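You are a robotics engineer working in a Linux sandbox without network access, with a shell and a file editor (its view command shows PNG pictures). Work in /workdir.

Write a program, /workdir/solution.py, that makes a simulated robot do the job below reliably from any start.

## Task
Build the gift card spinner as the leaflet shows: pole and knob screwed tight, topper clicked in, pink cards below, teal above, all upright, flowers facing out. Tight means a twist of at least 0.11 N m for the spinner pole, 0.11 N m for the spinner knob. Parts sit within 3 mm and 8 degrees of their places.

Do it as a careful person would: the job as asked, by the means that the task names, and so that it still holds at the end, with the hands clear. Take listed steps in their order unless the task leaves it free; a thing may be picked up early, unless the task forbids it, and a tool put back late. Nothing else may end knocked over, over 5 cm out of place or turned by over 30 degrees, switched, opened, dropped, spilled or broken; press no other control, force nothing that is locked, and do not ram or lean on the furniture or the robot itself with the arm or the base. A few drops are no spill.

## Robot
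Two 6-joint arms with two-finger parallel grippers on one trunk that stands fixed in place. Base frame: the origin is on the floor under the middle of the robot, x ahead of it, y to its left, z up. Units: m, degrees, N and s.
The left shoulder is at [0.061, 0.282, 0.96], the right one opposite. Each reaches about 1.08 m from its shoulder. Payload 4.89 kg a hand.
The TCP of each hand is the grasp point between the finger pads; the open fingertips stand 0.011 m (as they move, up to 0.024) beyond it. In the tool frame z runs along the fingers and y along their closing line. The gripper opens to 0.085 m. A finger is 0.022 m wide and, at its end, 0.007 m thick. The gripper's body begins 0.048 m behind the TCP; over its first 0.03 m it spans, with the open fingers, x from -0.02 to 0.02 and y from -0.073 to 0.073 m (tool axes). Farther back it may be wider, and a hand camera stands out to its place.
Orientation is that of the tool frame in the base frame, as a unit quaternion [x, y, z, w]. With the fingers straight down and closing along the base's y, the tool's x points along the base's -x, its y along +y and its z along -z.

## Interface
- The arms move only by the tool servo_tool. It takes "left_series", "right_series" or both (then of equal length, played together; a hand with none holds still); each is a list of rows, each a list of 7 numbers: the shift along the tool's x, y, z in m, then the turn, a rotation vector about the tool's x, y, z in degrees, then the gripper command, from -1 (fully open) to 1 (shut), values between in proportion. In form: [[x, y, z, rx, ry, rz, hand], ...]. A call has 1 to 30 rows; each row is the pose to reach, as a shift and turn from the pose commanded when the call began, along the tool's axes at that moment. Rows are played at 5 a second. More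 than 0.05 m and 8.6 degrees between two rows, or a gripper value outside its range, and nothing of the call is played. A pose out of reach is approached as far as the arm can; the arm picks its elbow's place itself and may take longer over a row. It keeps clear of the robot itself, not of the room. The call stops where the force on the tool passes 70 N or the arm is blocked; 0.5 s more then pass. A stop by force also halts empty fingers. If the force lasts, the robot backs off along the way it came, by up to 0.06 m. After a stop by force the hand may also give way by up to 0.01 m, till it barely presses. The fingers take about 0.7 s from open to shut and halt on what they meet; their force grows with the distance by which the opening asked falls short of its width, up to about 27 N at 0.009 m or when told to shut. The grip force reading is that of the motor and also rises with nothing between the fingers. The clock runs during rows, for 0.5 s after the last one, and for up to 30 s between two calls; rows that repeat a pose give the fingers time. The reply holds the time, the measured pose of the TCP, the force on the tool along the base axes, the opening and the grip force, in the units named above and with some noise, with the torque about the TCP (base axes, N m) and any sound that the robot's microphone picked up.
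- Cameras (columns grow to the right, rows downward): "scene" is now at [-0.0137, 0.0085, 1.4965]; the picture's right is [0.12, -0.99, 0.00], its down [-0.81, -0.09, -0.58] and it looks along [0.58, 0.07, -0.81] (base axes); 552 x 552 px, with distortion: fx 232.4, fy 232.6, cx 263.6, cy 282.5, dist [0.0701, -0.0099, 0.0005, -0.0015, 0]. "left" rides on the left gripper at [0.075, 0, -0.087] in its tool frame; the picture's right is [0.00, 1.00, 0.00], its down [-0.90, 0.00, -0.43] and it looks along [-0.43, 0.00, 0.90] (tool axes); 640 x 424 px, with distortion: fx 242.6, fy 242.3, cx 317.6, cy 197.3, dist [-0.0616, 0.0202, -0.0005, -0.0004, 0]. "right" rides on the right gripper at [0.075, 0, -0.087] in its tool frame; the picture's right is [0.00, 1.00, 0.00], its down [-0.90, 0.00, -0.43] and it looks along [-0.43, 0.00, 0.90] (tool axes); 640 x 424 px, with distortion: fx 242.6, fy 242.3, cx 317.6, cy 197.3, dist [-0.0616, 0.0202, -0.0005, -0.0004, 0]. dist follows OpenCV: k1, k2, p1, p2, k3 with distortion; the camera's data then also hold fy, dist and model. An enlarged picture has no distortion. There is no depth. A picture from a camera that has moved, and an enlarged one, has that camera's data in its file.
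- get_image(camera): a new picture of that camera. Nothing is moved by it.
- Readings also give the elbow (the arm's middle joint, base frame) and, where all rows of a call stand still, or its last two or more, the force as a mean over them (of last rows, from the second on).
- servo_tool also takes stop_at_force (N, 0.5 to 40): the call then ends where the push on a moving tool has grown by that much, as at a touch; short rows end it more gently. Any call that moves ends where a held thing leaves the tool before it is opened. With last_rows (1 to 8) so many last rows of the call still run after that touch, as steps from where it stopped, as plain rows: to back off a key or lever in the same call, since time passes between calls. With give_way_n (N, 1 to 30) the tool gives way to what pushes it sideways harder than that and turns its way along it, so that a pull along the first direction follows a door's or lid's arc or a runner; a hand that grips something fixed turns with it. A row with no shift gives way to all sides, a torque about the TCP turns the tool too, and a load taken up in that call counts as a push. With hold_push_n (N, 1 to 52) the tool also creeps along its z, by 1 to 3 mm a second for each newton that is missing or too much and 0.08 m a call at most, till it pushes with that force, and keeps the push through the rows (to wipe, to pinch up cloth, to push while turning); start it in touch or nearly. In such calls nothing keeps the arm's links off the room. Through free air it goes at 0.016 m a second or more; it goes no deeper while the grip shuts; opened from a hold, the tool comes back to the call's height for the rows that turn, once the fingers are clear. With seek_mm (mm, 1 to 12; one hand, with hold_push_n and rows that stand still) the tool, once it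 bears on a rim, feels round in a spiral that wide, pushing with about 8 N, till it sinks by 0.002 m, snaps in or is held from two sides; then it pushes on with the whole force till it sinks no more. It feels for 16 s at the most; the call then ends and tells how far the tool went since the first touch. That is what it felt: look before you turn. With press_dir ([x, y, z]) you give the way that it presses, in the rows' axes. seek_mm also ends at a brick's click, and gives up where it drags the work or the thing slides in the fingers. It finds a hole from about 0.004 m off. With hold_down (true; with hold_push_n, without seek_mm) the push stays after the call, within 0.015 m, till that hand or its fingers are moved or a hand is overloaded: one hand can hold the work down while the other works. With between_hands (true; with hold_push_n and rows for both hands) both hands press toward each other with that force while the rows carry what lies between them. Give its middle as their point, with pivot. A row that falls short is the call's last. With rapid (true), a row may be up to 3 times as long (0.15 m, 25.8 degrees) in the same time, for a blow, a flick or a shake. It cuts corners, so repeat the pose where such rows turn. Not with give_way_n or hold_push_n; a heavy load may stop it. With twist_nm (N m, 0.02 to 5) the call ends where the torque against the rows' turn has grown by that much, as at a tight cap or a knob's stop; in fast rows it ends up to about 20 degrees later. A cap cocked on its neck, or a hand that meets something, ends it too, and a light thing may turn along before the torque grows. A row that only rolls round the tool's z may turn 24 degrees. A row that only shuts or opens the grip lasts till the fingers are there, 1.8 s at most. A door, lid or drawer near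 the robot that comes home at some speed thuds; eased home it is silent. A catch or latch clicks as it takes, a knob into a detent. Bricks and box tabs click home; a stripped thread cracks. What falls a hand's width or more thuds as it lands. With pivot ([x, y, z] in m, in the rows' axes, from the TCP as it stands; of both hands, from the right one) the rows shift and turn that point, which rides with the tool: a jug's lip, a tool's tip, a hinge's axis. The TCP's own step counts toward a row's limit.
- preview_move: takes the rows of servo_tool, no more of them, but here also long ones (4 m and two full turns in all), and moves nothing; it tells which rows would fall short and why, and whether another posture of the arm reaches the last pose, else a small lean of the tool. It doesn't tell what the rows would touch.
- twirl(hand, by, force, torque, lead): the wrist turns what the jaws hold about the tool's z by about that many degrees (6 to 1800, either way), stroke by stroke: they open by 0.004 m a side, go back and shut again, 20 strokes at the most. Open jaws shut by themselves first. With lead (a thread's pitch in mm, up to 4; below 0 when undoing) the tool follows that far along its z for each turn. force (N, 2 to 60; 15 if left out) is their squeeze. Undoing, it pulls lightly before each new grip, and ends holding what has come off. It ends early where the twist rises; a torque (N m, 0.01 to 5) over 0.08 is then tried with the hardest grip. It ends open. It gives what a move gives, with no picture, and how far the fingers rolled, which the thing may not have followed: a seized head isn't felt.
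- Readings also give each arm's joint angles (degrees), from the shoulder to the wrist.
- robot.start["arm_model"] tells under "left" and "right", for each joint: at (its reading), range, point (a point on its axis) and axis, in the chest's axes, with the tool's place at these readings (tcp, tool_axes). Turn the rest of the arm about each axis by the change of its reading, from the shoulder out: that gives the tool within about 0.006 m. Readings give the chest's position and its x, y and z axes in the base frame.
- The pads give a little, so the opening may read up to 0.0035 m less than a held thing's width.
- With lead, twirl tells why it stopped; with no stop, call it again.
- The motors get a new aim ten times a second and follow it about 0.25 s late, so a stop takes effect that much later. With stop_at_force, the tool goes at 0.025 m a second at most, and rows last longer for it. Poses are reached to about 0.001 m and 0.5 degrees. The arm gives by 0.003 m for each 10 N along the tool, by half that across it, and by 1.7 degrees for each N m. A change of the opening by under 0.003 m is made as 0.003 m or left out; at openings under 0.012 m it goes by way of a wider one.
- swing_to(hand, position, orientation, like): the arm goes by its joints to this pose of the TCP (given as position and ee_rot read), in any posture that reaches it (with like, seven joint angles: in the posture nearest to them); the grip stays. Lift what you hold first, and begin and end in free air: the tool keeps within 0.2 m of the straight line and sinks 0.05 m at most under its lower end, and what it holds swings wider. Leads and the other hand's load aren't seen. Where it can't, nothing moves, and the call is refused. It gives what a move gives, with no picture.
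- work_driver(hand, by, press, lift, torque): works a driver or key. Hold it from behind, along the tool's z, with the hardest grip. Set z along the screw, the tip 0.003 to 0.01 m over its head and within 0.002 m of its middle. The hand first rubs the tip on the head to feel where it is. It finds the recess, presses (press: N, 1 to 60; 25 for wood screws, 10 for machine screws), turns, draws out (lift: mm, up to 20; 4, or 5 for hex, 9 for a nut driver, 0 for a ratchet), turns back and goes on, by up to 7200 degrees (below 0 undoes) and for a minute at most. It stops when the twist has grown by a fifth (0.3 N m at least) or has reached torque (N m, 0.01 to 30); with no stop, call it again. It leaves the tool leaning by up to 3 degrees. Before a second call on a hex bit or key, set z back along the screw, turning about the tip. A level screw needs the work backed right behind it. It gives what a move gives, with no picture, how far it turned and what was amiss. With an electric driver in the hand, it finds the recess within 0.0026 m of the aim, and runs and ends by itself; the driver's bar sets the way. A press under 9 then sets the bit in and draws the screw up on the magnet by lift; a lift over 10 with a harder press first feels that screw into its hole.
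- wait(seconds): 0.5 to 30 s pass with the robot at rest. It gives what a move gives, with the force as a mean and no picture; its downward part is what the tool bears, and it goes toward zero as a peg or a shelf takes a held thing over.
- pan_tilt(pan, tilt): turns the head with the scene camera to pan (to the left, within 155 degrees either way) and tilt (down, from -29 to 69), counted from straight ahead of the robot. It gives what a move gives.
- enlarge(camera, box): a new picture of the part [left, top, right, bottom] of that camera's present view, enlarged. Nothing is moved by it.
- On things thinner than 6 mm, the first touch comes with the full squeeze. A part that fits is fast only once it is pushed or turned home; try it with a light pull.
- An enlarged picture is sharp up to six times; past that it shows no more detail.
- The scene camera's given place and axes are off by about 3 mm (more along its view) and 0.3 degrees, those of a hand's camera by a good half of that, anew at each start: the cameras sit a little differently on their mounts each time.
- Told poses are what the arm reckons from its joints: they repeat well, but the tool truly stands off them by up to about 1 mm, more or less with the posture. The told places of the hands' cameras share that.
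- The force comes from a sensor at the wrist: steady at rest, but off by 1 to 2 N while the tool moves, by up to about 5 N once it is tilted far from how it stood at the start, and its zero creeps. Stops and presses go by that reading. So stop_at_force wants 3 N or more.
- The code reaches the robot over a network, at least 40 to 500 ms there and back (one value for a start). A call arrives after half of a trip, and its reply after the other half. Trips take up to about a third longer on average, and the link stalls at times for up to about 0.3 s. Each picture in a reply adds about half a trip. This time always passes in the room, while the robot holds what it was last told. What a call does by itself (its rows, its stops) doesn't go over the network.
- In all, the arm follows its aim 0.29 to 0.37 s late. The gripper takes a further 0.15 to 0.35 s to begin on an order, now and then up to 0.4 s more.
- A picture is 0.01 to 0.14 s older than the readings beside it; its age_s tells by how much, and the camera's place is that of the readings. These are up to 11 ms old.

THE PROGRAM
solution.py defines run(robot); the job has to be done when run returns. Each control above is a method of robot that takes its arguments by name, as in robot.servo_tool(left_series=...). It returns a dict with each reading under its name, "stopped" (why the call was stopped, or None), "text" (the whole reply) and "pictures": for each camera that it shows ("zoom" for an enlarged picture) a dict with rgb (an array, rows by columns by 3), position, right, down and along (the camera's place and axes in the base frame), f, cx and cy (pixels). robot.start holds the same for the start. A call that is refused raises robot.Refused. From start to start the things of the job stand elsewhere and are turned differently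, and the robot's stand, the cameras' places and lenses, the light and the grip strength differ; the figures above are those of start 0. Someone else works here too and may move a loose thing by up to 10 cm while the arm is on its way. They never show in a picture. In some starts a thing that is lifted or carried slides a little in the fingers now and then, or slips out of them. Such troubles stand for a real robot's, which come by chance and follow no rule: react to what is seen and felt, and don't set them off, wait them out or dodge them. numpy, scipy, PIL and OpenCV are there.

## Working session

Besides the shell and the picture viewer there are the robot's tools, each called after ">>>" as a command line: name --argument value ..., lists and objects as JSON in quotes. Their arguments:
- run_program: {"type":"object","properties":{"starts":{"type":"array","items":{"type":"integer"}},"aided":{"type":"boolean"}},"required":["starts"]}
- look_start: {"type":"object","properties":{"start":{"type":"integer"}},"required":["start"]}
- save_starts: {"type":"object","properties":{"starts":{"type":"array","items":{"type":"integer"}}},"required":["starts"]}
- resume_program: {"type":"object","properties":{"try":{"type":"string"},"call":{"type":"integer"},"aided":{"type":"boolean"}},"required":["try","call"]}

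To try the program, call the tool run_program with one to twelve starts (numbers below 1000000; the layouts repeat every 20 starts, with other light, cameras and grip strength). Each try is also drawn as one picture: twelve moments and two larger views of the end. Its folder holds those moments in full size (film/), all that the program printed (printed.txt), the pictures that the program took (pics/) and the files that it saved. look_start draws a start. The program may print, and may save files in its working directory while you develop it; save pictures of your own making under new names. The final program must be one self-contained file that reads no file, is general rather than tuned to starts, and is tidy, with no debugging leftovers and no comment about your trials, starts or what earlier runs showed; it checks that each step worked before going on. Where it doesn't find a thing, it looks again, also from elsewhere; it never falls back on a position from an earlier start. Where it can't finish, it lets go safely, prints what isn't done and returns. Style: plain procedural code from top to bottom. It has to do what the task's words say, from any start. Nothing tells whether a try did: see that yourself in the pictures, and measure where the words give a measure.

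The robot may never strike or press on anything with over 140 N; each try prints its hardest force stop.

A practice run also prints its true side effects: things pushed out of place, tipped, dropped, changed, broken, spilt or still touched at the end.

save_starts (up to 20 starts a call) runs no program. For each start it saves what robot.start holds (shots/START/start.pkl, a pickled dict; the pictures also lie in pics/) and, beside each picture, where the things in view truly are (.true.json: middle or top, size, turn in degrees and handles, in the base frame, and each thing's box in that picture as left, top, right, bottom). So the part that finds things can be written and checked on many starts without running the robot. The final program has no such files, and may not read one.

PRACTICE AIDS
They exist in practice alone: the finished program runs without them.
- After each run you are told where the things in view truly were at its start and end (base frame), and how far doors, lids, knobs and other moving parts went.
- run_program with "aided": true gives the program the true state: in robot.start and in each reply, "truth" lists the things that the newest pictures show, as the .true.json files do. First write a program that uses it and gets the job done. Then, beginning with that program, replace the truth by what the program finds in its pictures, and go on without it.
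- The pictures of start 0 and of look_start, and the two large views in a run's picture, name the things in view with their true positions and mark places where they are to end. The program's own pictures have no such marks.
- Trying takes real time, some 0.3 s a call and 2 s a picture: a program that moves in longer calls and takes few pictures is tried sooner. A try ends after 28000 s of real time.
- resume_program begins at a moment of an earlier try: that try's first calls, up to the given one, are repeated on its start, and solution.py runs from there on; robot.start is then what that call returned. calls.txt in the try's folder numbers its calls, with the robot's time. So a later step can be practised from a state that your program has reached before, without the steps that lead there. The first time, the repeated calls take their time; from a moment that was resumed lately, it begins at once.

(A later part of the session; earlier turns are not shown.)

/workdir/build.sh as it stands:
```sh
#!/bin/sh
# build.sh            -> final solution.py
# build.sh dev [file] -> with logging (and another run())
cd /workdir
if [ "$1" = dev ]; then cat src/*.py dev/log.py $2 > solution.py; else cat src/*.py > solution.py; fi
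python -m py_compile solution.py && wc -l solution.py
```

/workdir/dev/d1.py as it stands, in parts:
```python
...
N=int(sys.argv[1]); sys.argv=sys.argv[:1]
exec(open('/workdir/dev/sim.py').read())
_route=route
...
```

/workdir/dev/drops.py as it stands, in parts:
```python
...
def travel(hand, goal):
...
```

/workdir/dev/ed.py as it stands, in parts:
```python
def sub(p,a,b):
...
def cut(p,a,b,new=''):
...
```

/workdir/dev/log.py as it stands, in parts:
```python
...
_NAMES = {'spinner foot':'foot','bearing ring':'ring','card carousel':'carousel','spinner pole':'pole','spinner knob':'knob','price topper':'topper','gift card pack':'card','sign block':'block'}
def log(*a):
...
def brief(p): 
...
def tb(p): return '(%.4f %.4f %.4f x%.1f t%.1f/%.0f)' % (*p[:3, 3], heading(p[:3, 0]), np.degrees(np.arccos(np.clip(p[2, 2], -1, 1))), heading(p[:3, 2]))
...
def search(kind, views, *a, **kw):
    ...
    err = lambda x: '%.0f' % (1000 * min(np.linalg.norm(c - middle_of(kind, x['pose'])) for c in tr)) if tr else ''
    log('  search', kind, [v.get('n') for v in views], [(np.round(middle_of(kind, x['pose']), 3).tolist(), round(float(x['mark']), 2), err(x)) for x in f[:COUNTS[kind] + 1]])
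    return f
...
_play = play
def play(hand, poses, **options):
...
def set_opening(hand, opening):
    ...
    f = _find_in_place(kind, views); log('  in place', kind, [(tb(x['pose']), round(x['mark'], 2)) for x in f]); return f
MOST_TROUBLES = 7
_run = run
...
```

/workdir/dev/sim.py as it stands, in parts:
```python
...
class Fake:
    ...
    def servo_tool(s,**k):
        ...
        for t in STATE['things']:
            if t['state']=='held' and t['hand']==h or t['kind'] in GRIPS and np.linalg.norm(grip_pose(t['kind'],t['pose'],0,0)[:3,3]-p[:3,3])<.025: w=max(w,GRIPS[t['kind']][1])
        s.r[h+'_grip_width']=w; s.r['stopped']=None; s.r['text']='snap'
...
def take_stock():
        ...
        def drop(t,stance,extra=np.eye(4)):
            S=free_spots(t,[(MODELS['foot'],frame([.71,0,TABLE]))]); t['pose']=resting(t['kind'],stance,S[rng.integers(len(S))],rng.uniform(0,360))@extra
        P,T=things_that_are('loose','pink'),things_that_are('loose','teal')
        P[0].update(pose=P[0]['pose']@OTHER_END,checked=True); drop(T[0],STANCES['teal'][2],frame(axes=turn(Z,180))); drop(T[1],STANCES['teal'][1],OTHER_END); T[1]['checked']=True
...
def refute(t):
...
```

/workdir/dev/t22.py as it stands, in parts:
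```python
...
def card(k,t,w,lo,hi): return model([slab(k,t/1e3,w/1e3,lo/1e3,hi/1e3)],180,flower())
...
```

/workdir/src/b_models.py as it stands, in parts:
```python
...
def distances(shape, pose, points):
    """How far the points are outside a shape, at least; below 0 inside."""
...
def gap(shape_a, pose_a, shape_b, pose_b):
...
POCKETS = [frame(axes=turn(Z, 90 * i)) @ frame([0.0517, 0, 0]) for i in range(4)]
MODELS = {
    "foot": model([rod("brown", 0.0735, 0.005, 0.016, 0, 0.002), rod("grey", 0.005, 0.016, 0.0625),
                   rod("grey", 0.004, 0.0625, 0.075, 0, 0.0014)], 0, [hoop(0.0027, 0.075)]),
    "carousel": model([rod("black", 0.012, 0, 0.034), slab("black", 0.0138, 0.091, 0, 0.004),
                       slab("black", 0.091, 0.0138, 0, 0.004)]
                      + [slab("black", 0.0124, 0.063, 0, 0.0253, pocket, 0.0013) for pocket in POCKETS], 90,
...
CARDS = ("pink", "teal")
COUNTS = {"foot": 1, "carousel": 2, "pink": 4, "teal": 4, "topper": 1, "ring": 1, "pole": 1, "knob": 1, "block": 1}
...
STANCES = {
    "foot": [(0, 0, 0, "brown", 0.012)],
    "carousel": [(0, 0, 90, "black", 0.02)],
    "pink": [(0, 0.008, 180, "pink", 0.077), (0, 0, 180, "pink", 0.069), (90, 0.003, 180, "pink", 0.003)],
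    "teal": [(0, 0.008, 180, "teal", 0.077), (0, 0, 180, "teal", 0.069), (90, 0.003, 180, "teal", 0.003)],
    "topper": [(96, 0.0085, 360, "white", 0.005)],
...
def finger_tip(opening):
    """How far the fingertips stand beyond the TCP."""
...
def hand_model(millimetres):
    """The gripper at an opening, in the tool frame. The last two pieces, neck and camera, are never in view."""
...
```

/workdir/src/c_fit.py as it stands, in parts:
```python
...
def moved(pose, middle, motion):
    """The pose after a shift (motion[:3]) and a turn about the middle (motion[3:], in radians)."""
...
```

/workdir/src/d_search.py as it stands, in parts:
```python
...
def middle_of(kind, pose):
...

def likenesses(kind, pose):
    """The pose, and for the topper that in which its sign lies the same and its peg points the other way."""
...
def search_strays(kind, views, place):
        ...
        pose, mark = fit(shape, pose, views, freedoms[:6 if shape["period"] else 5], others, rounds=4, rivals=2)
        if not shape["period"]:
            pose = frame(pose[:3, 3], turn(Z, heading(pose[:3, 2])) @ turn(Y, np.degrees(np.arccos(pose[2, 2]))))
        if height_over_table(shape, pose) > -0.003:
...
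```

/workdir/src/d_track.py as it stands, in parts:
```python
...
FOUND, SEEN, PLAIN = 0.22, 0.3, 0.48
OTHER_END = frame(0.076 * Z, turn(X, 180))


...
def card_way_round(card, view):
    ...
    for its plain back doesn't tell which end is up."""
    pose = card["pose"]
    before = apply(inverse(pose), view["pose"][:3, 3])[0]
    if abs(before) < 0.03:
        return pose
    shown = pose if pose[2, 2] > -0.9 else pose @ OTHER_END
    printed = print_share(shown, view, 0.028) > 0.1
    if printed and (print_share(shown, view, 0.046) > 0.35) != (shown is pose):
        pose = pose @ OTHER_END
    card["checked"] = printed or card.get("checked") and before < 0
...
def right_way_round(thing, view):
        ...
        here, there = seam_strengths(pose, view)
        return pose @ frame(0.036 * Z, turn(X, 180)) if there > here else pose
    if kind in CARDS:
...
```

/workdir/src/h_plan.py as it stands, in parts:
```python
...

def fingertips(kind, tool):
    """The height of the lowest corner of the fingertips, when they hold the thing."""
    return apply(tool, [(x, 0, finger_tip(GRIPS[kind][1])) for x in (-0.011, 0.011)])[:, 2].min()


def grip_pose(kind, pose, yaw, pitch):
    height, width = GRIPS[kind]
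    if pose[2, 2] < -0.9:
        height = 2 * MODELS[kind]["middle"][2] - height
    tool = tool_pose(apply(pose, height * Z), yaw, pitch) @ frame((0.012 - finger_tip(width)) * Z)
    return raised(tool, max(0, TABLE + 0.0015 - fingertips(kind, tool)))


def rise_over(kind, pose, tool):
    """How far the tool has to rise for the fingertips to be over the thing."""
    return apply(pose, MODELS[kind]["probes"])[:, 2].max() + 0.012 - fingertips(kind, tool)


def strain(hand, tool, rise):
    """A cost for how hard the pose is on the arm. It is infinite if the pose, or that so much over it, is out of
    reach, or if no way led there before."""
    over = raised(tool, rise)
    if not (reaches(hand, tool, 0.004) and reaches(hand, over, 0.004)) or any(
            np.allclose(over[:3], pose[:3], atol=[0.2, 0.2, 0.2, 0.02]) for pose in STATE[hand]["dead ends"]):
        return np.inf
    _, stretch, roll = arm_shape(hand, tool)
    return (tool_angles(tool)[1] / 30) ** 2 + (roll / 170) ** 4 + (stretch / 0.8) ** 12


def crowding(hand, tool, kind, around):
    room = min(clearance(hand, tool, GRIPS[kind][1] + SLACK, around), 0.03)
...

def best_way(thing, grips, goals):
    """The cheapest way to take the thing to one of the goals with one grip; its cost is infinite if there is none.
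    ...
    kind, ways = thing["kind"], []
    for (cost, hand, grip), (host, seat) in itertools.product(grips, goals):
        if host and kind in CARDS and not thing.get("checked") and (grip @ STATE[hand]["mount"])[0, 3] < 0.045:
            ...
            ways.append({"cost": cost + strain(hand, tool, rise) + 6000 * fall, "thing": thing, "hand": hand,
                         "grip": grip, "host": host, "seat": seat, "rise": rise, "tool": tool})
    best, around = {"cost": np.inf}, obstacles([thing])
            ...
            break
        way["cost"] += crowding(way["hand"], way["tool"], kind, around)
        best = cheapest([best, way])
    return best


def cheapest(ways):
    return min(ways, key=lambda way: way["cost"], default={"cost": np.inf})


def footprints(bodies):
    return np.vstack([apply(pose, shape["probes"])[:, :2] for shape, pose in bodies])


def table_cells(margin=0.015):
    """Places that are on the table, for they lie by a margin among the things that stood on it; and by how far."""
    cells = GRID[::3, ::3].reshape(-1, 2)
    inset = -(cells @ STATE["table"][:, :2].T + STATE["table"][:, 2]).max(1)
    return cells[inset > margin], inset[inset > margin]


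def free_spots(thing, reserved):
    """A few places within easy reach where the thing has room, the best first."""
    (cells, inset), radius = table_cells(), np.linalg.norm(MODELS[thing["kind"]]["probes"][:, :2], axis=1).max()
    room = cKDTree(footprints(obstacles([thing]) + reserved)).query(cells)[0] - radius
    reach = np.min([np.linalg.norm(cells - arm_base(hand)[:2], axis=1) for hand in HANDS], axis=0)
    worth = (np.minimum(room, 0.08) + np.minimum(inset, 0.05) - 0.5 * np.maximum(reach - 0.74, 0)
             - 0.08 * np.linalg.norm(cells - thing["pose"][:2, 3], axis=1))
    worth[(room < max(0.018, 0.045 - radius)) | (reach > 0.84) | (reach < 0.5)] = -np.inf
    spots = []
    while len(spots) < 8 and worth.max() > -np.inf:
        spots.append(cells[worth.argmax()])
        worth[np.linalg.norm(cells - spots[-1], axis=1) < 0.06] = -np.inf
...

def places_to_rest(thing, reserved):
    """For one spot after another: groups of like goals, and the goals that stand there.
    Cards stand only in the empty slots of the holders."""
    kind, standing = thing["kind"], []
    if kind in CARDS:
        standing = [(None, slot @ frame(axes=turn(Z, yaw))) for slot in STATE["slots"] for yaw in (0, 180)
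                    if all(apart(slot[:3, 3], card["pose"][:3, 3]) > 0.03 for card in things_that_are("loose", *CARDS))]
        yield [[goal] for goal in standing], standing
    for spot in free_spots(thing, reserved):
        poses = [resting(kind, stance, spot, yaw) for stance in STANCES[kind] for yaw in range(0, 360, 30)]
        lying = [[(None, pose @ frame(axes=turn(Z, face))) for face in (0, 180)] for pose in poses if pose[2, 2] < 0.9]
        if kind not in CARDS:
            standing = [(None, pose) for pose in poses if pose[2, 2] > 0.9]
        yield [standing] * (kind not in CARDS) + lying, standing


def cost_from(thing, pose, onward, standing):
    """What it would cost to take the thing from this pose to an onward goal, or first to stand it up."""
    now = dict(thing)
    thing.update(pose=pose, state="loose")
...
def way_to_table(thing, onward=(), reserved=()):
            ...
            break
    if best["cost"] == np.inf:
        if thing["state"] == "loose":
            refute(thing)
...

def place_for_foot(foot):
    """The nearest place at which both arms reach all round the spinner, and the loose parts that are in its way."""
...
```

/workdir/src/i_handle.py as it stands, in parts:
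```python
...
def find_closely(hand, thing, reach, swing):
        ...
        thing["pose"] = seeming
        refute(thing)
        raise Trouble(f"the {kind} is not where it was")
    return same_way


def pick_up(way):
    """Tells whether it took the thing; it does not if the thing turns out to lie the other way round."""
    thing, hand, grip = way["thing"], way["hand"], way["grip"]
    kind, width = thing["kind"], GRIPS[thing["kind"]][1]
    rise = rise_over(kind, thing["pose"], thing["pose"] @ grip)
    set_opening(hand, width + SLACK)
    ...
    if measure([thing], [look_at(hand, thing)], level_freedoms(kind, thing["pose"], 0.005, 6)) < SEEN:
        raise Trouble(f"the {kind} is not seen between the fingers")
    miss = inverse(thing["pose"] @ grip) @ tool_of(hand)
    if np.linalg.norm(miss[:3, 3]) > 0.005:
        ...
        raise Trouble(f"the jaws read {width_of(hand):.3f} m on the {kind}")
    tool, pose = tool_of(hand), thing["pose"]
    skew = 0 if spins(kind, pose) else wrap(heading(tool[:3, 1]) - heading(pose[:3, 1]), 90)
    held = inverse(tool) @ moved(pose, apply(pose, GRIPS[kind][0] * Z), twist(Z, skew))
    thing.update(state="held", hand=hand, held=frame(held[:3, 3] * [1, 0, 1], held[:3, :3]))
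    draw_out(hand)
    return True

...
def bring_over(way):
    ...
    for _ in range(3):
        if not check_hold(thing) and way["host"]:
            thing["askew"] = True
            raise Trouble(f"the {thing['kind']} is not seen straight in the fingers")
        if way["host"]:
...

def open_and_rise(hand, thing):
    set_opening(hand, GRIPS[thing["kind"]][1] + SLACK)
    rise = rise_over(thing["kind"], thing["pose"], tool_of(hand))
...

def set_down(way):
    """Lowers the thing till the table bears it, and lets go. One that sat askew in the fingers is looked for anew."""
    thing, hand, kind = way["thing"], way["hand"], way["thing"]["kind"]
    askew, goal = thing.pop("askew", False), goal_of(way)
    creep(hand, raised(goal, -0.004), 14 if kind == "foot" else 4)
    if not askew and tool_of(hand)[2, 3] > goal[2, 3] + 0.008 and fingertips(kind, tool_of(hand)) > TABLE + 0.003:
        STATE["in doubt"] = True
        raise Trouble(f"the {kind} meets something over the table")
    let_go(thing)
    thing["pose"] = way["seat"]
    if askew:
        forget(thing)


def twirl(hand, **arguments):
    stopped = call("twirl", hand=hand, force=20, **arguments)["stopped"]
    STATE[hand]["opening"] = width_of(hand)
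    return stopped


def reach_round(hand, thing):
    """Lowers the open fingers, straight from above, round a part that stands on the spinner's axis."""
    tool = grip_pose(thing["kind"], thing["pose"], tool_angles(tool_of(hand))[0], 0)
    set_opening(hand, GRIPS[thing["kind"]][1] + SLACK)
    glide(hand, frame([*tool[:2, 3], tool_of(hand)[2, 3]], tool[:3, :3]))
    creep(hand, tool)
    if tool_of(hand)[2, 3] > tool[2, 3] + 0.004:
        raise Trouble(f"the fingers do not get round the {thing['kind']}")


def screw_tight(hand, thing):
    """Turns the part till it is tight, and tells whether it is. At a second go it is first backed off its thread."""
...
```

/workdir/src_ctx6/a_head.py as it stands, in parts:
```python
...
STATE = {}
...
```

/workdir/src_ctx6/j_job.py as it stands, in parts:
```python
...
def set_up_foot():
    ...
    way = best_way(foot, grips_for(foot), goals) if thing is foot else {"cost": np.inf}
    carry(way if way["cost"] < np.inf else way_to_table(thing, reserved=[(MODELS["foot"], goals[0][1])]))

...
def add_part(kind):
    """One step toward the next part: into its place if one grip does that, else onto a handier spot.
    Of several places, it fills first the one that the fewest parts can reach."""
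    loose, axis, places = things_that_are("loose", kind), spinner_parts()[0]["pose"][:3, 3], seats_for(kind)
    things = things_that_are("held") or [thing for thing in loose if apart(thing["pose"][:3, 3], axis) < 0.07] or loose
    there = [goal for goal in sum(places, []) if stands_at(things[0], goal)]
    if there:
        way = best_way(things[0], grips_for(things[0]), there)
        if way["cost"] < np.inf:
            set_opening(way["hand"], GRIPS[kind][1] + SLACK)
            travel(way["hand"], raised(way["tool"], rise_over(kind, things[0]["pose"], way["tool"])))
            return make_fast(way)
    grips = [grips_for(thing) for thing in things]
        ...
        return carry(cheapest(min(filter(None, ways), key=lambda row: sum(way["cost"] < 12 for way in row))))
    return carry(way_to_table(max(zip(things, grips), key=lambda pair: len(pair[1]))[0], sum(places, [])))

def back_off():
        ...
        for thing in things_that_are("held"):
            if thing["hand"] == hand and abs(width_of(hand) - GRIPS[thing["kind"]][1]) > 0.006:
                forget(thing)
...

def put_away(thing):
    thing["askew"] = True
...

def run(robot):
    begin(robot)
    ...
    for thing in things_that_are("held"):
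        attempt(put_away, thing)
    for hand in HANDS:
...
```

```bash
cd /workdir && export OMP_NUM_THREADS=1 OPENBLAS_NUM_THREADS=1; python3 - <<'E'
exec(open('dev/ed.py').read())
sub('src/b_models.py','''"carousel": [(0, 0, 90, "black", 0.02)],''','''"carousel": [(0, 0, 90, "black", 0.02), (90, 0.0585, 360, "black", 0.11)],''')
# --- other end
sub('src/d_track.py','''OTHER_END = frame(0.076 * Z, turn(X, 180))
''','')
sub('src/d_search.py','''def likenesses(''','''def other_end(kind):
    """The turn that swaps a thing's ends."""
    return frame(2 * MODELS[kind]["middle"][2] * Z, turn(X, 180))


def likenesses(''')
sub('src/d_track.py','''    pose = card["pose"]
''','''    pose, swap = card["pose"], other_end(card["kind"])
''')
sub('src/d_track.py',"pose @ OTHER_END\n    printed","pose @ swap\n    printed")
sub('src/d_track.py',"pose = pose @ OTHER_END","pose = pose @ swap")
sub('src/d_track.py',"pose @ frame(0.036 * Z, turn(X, 180)) if","pose @ other_end(kind) if")
sub('src/d_search.py','''        if not shape["period"]:
            pose = frame(pose''','''        if pose[2, 2] < 0 and kind in ("ring", "knob", *CARDS):
            pose = pose @ other_end(kind)
        if not shape["period"]:
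            pose = frame(pose''')
# --- grips
cut('src/h_plan.py','def fingertips(','def rise_over(','''def fingertips(kind, tool):
    """The height of the lowest corner of the fingertips, when they are round the thing."""
    width = GRIPS[kind][1]
    corners = itertools.product((-0.011, 0.011), (-width / 2 - SLACK, width / 2 + SLACK), [finger_tip(width)])
    return apply(tool, list(corners))[:, 2].min()


def grip_on(kind, pose):
    """Where the pads take the thing, in its own frame, and its width there.
    One that is upside down is taken by its other end, a carousel then by a pocket."""
    height, width = GRIPS[kind]
    if pose[2, 2] > -0.5 or kind == "topper":
        return height * Z, width
    if kind == "carousel":
        return apply(POCKETS[0], 0.012 * Z), 0.064
    return apply(other_end(kind), height * Z), width


def grip_pose(kind, pose, spin, pitch, skew=0):
    """The tool's pose for a grip that closes along the thing's y, turned by the spin about the thing's z."""
    (point, width), pose = grip_on(kind, pose), pose @ frame(axes=turn(Z, spin))
    lean = turn(Z, heading(pose[:3, 1]) - 90 + skew) @ turn(X, np.degrees(np.arcsin(pose[2, 1])))
    tool = frame(apply(pose, point), lean) @ tool_pose(0, 0, pitch) @ frame((0.012 - finger_tip(width)) * Z)
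    return raised(tool, max(0, TABLE + 0.0015 - fingertips(kind, tool)))


''')
sub('src/h_plan.py','''    return (tool_angles(tool)[1] / 30) ** 2 + (roll''','''    return (tool_angles(tool)[1] / 30) ** 2 + (tool[2, 1] / 0.3) ** 2 + (roll''')
cut('src/h_plan.py','def crowding(','def best_way(','''def crowding(hand, tool, opening, around):
    room = min(clearance(hand, tool, opening, around), 0.03)
    return 0.02 / room if room > 0.002 else np.inf


def grips_for(thing):
    """The grips that can be had on the thing as it is: cost, hand, the tool's pose in the thing's frame, and width.
    A lying thing may be taken a little askew, for the closing jaws turn it straight."""
    kind, pose = thing["kind"], thing["pose"]
    if thing["state"] == "held":
        return [(0, thing["hand"], inverse(thing["held"]), thing["width"])]
    step, width, grips = MODELS[kind]["period"] or (30 if spins(kind, pose) else 180), grip_on(kind, pose)[1], []
    around, fingers = obstacles([thing]), hand_model(round(1000 * (width + SLACK)))
    skews = (0, -15, 15) if abs(pose[2, 2]) < 0.9 else (0,)
    for spin, skew, pitch in itertools.product(range(0, 360, step), skews, range(-60, 41, 10)):
        tool = grip_pose(kind, pose, spin, pitch, skew)
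        if abs(tool[2, 1]) < 0.7 and gap(fingers, tool, MODELS[kind], pose) > 0.002:
            for hand in HANDS:
                cost = strain(hand, tool, rise_over(kind, pose, tool)) + abs(skew) / 2
                cost += crowding(hand, tool, width + SLACK, around) if cost < np.inf else 0
                grips += [(cost, hand, inverse(pose) @ tool, width)] * int(cost < np.inf)
    return grips


''')
sub('src/h_plan.py',"for (cost, hand, grip), (host, seat) in","for (cost, hand, grip, width), (host, seat) in")
sub('src/h_plan.py','''"grip": grip, "host": host,''','''"grip": grip, "width": width, "host": host,''')
sub('src/h_plan.py','''crowding(way["hand"], way["tool"], kind, around)''','''crowding(way["hand"], way["tool"], way["width"] + SLACK, around)''')
cut('src/h_plan.py','def places_to_rest(','def cost_from(','''def places_to_rest(thing, reserved):
    """For one spot after another: groups of like goals, and the goals that stand there.
    A card stands only in an empty slot of a holder, unless it can't be aimed."""
    kind, standing = thing["kind"], []
    slotted = kind in CARDS and not thing.get("askew")
    if slotted:
        standing = [(None, slot @ frame(axes=turn(Z, yaw))) for slot in STATE["slots"] for yaw in (0, 180)
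                    if all(apart(slot[:3, 3], card["pose"][:3, 3]) > 0.03 for card in things_that_are("loose", *CARDS))]
        yield [[goal] for goal in standing], standing
    faces = [frame(axes=turn(Z, spin)) for spin in range(0, 360, MODELS[kind]["period"] or 180)]
    for spot in free_spots(thing, reserved):
        poses = [resting(kind, stance, spot, yaw) for stance in STANCES[kind] for yaw in range(0, 360, 30)]
        lying = [[(None, pose @ face) for face in faces] for pose in poses if pose[2, 2] < 0.9]
        if not slotted:
            standing = [(None, pose) for pose in poses if pose[2, 2] > 0.9 and pose[2, 3] < TABLE + 0.001]
        yield [standing] * (not slotted) + lying, standing


''')
cut('src/h_plan.py','''    if best["cost"] == np.inf:
        if thing''','def place_for_foot(','''    return best


def way_to_drag(thing):
    """The best way to draw a thing toward the open: the step, the hand, and the pose that presses on the thing."""
    shape, pose, around = MODELS[thing["kind"]], thing["pose"], obstacles([thing])
    middle, points = middle_of(thing["kind"], pose), apply(pose, shape["probes"])
    others, table = cKDTree(footprints(around)), cKDTree(table_cells(0)[0])

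    def worth(step):
        room = np.minimum(others.query(points[:, :2] + step[:2])[0], 0.08).mean()
        least = min(gap(shape, frame(share * step) @ pose, *body) for body in around for share in (0.2, 0.4, 0.7, 1))
        return room + 10 * min(least + 0.002, 0) - 2 * table.query((middle + step)[:2])[0]

    step, ways = max((turn(Z, yaw) @ (0.07 * X) for yaw in range(0, 360, 20)), key=worth), []
    for share in (0, 0.35, 0.7):
        ahead = middle + share * step * np.max((points - middle) @ step) / (step @ step)
        column = ahead + np.arange(0.08, -0.08, -0.001)[:, None] * Z
        top = column[np.argmin(np.maximum(distances(shape, pose, column), 0))]
        for hand, yaw, pitch in itertools.product(HANDS, range(0, 360, 30), (0, 20, 40)):
            tool = tool_pose(top, yaw, pitch) @ frame(-finger_tip(0) * Z)
            cost = 3 * share + strain(hand, tool, 0.03) + strain(hand, frame(step) @ tool, 0.04)
            if cost < np.inf:
                cost += sum(crowding(hand, frame(done * step) @ tool, 0, around) for done in (0, 0.5, 1))
                ways.append({"cost": cost, "step": step, "hand": hand, "tool": tool})
    return cheapest(ways)


''')
# --- handling
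sub('src/i_handle.py','''    kind, width = thing["kind"], GRIPS[thing["kind"]][1]
''','''    kind, width = thing["kind"], way["width"]
''')
sub('src/i_handle.py','''        raise Trouble(f"the {kind} is not seen between the fingers")
''','''        refute(thing)
        raise Trouble(f"the {kind} is not seen between the fingers")
    if in_holder(thing):
        note_slot(thing)
''')
cut('src/i_handle.py','''    tool, pose = tool_of(hand), thing["pose"]
''','''    draw_out(hand)
    return True''','''    thing.update(state="held", hand=hand, width=width, held=squared(kind, inverse(tool_of(hand)) @ thing["pose"]))
''')
sub('src/i_handle.py','''def pick_up(way):''','''def squared(kind, held):
    """The thing's pose in the tool frame once the closing jaws have turned it straight and centred it."""
    across, period = heading(held[1, :3]), MODELS[kind]["period"]
    across -= wrap(across - 90, period) if period else 0
    held = moved(held, np.zeros(3), np.r_[0, 0, 0, np.cross(held[:3, :3] @ turn(Z, across) @ X, Y)])
    return frame(held[:3, 3] * [1, 0, 1], held[:3, :3])


def pick_up(way):''')
sub('src/i_handle.py','''        if not check_hold(thing) and way["host"]:
            thing["askew"] = True
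            raise''','''        if not check_hold(thing) and not thing.get("askew"):
            thing["askew"] = True
            raise''')
sub('src/i_handle.py','''def open_and_rise(hand, thing):
    set_opening(hand, GRIPS[thing["kind"]][1] + SLACK)''','''def open_and_rise(hand, thing):
    set_opening(hand, width_of(hand) + SLACK)''')
sub('src/i_handle.py','''    creep(hand, raised(goal, -0.004), 14''','''    if in_holder({"kind": kind, "pose": way["seat"]}):
        slide_in(way)
    creep(hand, frame([*tool_of(hand)[:2, 3], goal[2, 3] - 0.004], goal[:3, :3]), 14''')
sub('src/i_handle.py','''    tool = grip_pose(thing["kind"], thing["pose"], tool_angles(tool_of(hand))[0], 0)
''','''    tool = grip_pose(thing["kind"], thing["pose"], tool_angles(tool_of(hand))[0] - heading(thing["pose"][:3, 0]), 0)
''')
sub('src/i_handle.py','''        forget(thing)
        raise Trouble(f"the {kind} is not seen on the spinner")''','''        refute(thing)
        raise Trouble(f"the {kind} is not seen on the spinner")''')
sub('src/i_handle.py','''            set_down(way)
''','''            set_down(way)


def drag_clear(thing):
    """Presses on the thing with the shut fingertips and draws it a step toward the open. It is then looked for anew."""
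    way = way_to_drag(thing)
    if way["cost"] == np.inf:
        refute(thing)
        raise Trouble(f"no hand gets at the {thing['kind']}")
    hand, tool = way["hand"], way["tool"]
    set_opening(hand, 0)
    travel(hand, raised(tool, 0.03))
    find_closely(hand, thing, 0.008, 12)
    forget(thing)
    if creep(hand, raised(tool, -0.012), 4):
        start = tool_of(hand)
        play(hand, between(hand, start, frame(way["step"]) @ start, 0.005), hold_push_n=5,
             press_dir=(-start[2, :3]).tolist())
    glide(hand, raised(tool_of(hand), 0.04), 0.012)


def move_aside(thing, onward=(), reserved=()):
    """Sets the thing down on a handier spot, or drags it if no grip can be had on it."""
    way = way_to_table(thing, onward, reserved)
    if way["cost"] < np.inf:
        carry(way)
    elif thing["state"] == "loose":
        drag_clear(thing)
    else:
        raise Trouble(f"there is no place to set the {thing['kind']} down")
''')
# --- job
sub('src/j_job.py','''    carry(way if way["cost"] < np.inf else way_to_table(thing, reserved=[(MODELS["foot"], goals[0][1])]))''','''    if way["cost"] < np.inf:
        carry(way)
    else:
        move_aside(thing, reserved=[(MODELS["foot"], goals[0][1])])''')
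sub('src/j_job.py','''    Of several places, it fills first the one that the fewest parts can reach."""
    loose, axis, places = things_that_are("loose", kind), spinner_parts()[0]["pose"][:3, 3], seats_for(kind)
    things = things_that_are("held") or [thing for thing in loose if apart(thing["pose"][:3, 3], axis) < 0.07] or loose
''','''    A part that lies on the spinner or against it goes first, and so does the place that the fewest parts can reach."""
    loose, places = things_that_are("loose", kind), seats_for(kind)
    touching = [thing for thing in loose if any(overlap(kind, thing["pose"], part, -0.008) for part in spinner_parts())]
    things = things_that_are("held") or touching or loose
''')
sub('src/j_job.py','''    return carry(way_to_table(max(zip(things, grips), key=lambda pair: len(pair[1]))[0], sum(places, [])))''','''    return move_aside(max(zip(things, grips), key=lambda pair: len(pair[1]))[0], sum(places, []))''')
sub('src/j_job.py','''abs(width_of(hand) - GRIPS[thing["kind"]][1]) > 0.006''','''abs(width_of(hand) - thing["width"]) > 0.006''')
cut('src/j_job.py','def put_away(','def run(','')
sub('src/j_job.py','''        attempt(put_away, thing)''','''        thing["askew"] = True
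        attempt(move_aside, thing)''')
# --- dev
sub('dev/log.py',"for x in f[:COUNTS[kind] + 1]])","for x in sorted(f, key=lambda x: -x['mark'])[:min(COUNTS[kind], 2) + 1]])")
sub('dev/log.py',"log('  search', kind, [v.get('n') for v in views],","log('  search', kind, 'v%d-%d' % (views[0]['n'], views[-1]['n']),")
sub('dev/log.py',"MOST_TROUBLES = 7","""_search_strays = search_strays
def search_strays(kind, views, place):
    f = _search_strays(kind, views, place)
    tr = {(tuple(x['centre']), x['tilt']) for v in views for x in v['truth'] if _NAMES.get(x['name']) == ('card' if kind in CARDS else kind) and apart(x['centre'], place) < .08}
    log('  STRAY', kind, [v['n'] for v in views], place, [(np.round(middle_of(kind, x['pose']), 3).tolist(), int(np.degrees(np.arccos(x['pose'][2, 2]))), round(float(x['mark']), 2)) for x in sorted(f, key=lambda x: -x['mark'])[:2]], 'true', tr)
    return f
_way_to_drag = way_to_drag
def way_to_drag(thing):
    w = _way_to_drag(thing); log('DRAG', thing['kind'], tb(thing['pose']), '%.1f' % w['cost'], *([w['hand'], brief(w['tool']), w['step']] if w['cost'] < np.inf else [])); return w
MOST_TROUBLES = 7""")
s=open('dev/sim.py').read()
s=s.replace("OTHER_END","other_end('pink')")
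s=s.replace("""            if t['state']=='held' and t['hand']==h or t['kind'] in GRIPS and np.linalg.norm(grip_pose(t['kind'],t['pose'],0,0)[:3,3]-p[:3,3])<.025: w=max(w,GRIPS[t['kind']][1])""","""            if t['state']=='held' and t['hand']==h: w=max(w,t['width'])
            elif t['kind'] in GRIPS and min(np.linalg.norm(grip_pose(t['kind'],t['pose'],a,0)[:3,3]-p[:3,3]) for a in(0,90,180,270))<.025: w=max(w,grip_on(t['kind'],t['pose'])[1])""")
s=s.replace("        P,T=things_that_are","        drop(things_that_are('loose','carousel')[0],STANCES['carousel'][0],other_end('carousel'))\n        P,T=things_that_are")
open('dev/sim.py','w').write(s)
E
(M=1 V=1 timeout 500 python3 dev/sim.py 1 > o1.txt 2>&1 &) ; timeout 500 python3 dev/sim.py 0 3 5 10 > o2.txt 2>&1; cat o2.txt; sleep 45; cut -c1-130 o1.txt
```

```text
The spinner is built.
   start 0 {'foot': 1, 'ring': 1, 'caro': 2, 'pole': 1, 'pink': 4, 'knob': 2, 'teal': 4, 'topp': 2} sim 847 cpu 12
The spinner is built.
   start 3 {'caro': 3, 'foot': 1, 'ring': 2, 'pole': 1, 'pink': 4, 'knob': 2, 'teal': 4, 'topp': 1} sim 889 cpu 12
The spinner is built.
   start 5 {'ring': 1, 'caro': 2, 'pole': 1, 'pink': 4, 'knob': 3, 'teal': 4, 'topp': 2} sim 869 cpu 30
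The spinner is built.
   start 10 {'caro': 3, 'foot': 1, 'ring': 2, 'pole': 2, 'pink': 4, 'knob': 2, 'teal': 4, 'topp': 2} sim 982 cpu 26
   carousel left [0.65 0.08] p0 -> [0.59 0.15] p0 cost 1.4
   foot left [0.83 0.11] p0 -> [0.71 0.04] p0 cost 1.7
   ring right [ 0.67 -0.12] p30 -> [ 0.67 -0.13] p-60 cost 12.0
   ring right [ 0.67 -0.13] p0 -> spinner p0 cost 4.5
   carousel left [0.59 0.15] p0 -> spinner p0 cost 2.1
   pole right [ 0.73 -0.11] p10 -> [ 0.66 -0.24] p10 cost 24.3
   pole right [ 0.66 -0.24] p-50 -> [ 0.7  -0.13] p40 cost 7.8
   pole right [ 0.7  -0.13] p0 -> spinner p0 cost 1.6
   pink left [0.71 0.5 ] p10 -> spinner p10 cost 3.1
   pink right [ 0.81 -0.22] p10 -> spinner p10 cost 4.0
   pink right [ 0.85 -0.19] p10 -> spinner p10 cost 2.9
   pink left [0.62 0.47] p30 -> [0.63 0.17] p-60 cost 91.2
   pink right [0.63 0.17] p40 -> spinner p-50 cost 6.4
   carousel left [0.82 0.29] p30 -> [0.6  0.16] p-60 cost 27.7
   carousel left [0.6  0.16] p-50 -> [0.59 0.15] p40 cost 8.1
   carousel left [0.59 0.15] p0 -> spinner p0 cost 2.1
   knob left [0.58 0.3 ] p30 -> [0.56 0.08] p-60 cost 37.3
   knob left [0.56 0.08] p-50 -> [0.59 0.15] p40 cost 8.3
   knob left [0.59 0.15] p0 -> spinner p0 cost 2.2
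   teal right [ 0.73 -0.27] p0 -> spinner p0 cost 1.7
   teal right [ 0.77 -0.24] p0 -> spinner p0 cost 2.5
   teal left [0.7  0.27] p0 -> [0.74 0.24] p0 cost 7.8
   teal left [0.74 0.24] p-50 -> spinner p40 cost 6.3
   teal left [0.61 0.27] p30 -> [0.59 0.23] p-60 cost 102.5
   teal left [0.59 0.23] p-50 -> [0.62 0.47] p40 cost 9.2
   teal left [0.62 0.47] p0 -> spinner p0 cost 3.3
   topper right [ 0.57 -0.06] p-40 -> spinner p56 cost 11.1
The spinner is built.
   start 1 {'caro': 5, 'foot': 1, 'ring': 2, 'pole': 3, 'pink': 5, 'knob': 3, 'teal': 7, 'topp': 1} sim 1263 cpu 109
```

```bash
cd /workdir && export OMP_NUM_THREADS=1 OPENBLAS_NUM_THREADS=1; python3 - <<'E'
import re,glob,collections
best=collections.defaultdict(list)
for f in glob.glob('runs/01[67]_*/log.txt'):
    d={}
    for m in re.finditer(r'fit held (\w+) v(\d+) .* mark ([\d.]+)',open(f).read()): d[m[1],m[2]]=max(d.get((m[1],m[2]),0),float(m[3]))
    for (k,n),v in d.items(): best[k].append(v)
for k,v in best.items(): print(k,len(v),sorted(v)[:6])
best=collections.defaultdict(list)
for f in glob.glob('runs/01[67]_*/log.txt'):
    for m in re.finditer(r'search (\w+) \[[\d, ]+\] (.*)',open(f).read()):
        for x in re.finditer(r"\], ([\d.]+), '(\d+)'",m[2]):
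            if int(x[2])<5: best[m[1]].append(float(x[1]))
print('survey')
for k,v in best.items(): v=sorted(v); print(k,len(v),v[:4],v[len(v)//4],v[len(v)//2])
E
cat > dev/near.py <<'E'


# ================= dev: forced drops near the spinner
MOST_TROUBLES = 10
_DROP = {'rng': None}
_travel = travel
def travel(hand, goal):
    if _DROP['rng'] is None:
        _DROP['rng'] = np.random.default_rng(int(STATE['robot'].start['pictures']['scene']['rgb'].sum()))
        _DROP['at'] = set(_DROP['rng'].choice(np.arange(1, 15), 3, replace=False).tolist())
    rng = _DROP['rng']
    held = [t for t in things_that_are('held') if t['hand'] == hand]
    built = spinner_parts()
    if held and len(built) in _DROP['at'] and apart(goal[:3, 3], built[0]['pose'][:3, 3]) < .075:
        _DROP['at'].remove(len(built))
        poses = route(hand, tool_of(hand), goal, width_of(hand), load_of(hand))
        r = rng.uniform(.06, .15)
        k = next((i for i, p in enumerate(poses) if apart(p[:3, 3], built[0]['pose'][:3, 3]) < r), len(poses) - 1) - 1
        k = max(k, 2)
        if k > 20: _play(hand, poses[:k - 10]); start = poses[k - 11]; poses = poses[k - 10:]; k = 10
        else: start = tool_of(hand)
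        shut, wide = 1 - 2 * STATE[hand]['opening'] / WIDE, max(-1, 1 - 2 * (width_of(hand) + .012) / WIDE)
        rows = []
        for i, p in enumerate(poses[:k + 4]):
            s = inverse(start) @ p; rows.append([*s[:3, 3], *Rotation.from_matrix(s[:3, :3]).as_rotvec(degrees=True), shut if i < k - 1 else wide])
        rows += [rows[-1]] * 2
        call('servo_tool', **{hand + '_series': np.array(rows).tolist()})
        log('DROP', held[0]['kind'], brief(poses[min(k, len(poses) - 1)]), 'axis', built[0]['pose'][:2, 3])
        _play(hand, [tool_of(hand)])
        raise Trouble('drop')
    _travel(hand, goal)
E
./build.sh dev dev/near.py
```

```text
ring 18 [0.51, 0.54, 0.55, 0.55, 0.56, 0.56]
carousel 27 [0.52, 0.52, 0.52, 0.52, 0.53, 0.53]
pole 16 [0.46, 0.49, 0.5, 0.55, 0.56, 0.57]
pink 58 [0.65, 0.65, 0.65, 0.65, 0.66, 0.66]
knob 34 [0.54, 0.54, 0.56, 0.56, 0.56, 0.56]
teal 52 [0.63, 0.64, 0.65, 0.65, 0.66, 0.67]
topper 19 [0.38, 0.39, 0.39, 0.4, 0.41, 0.41]
foot 16 [0.29, 0.37, 0.59, 0.6, 0.61, 0.62]
survey
foot 109 [0.37, 0.39, 0.4, 0.4] 0.43 0.49
carousel 38 [0.32, 0.52, 0.52, 0.53] 0.55 0.56
pink 70 [0.45, 0.53, 0.54, 0.55] 0.6 0.64
teal 66 [0.46, 0.5, 0.52, 0.53] 0.61 0.65
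topper 18 [0.64, 0.65, 0.66, 0.67] 0.67 0.71
ring 16 [0.58, 0.58, 0.59, 0.59] 0.63 0.64
pole 18 [0.42, 0.43, 0.43, 0.44] 0.45 0.46
knob 23 [0.55, 0.57, 0.6, 0.61] 0.66 0.7
block 16 [0.44, 0.46, 0.48, 0.49] 0.51 0.53
1927 solution.py
```

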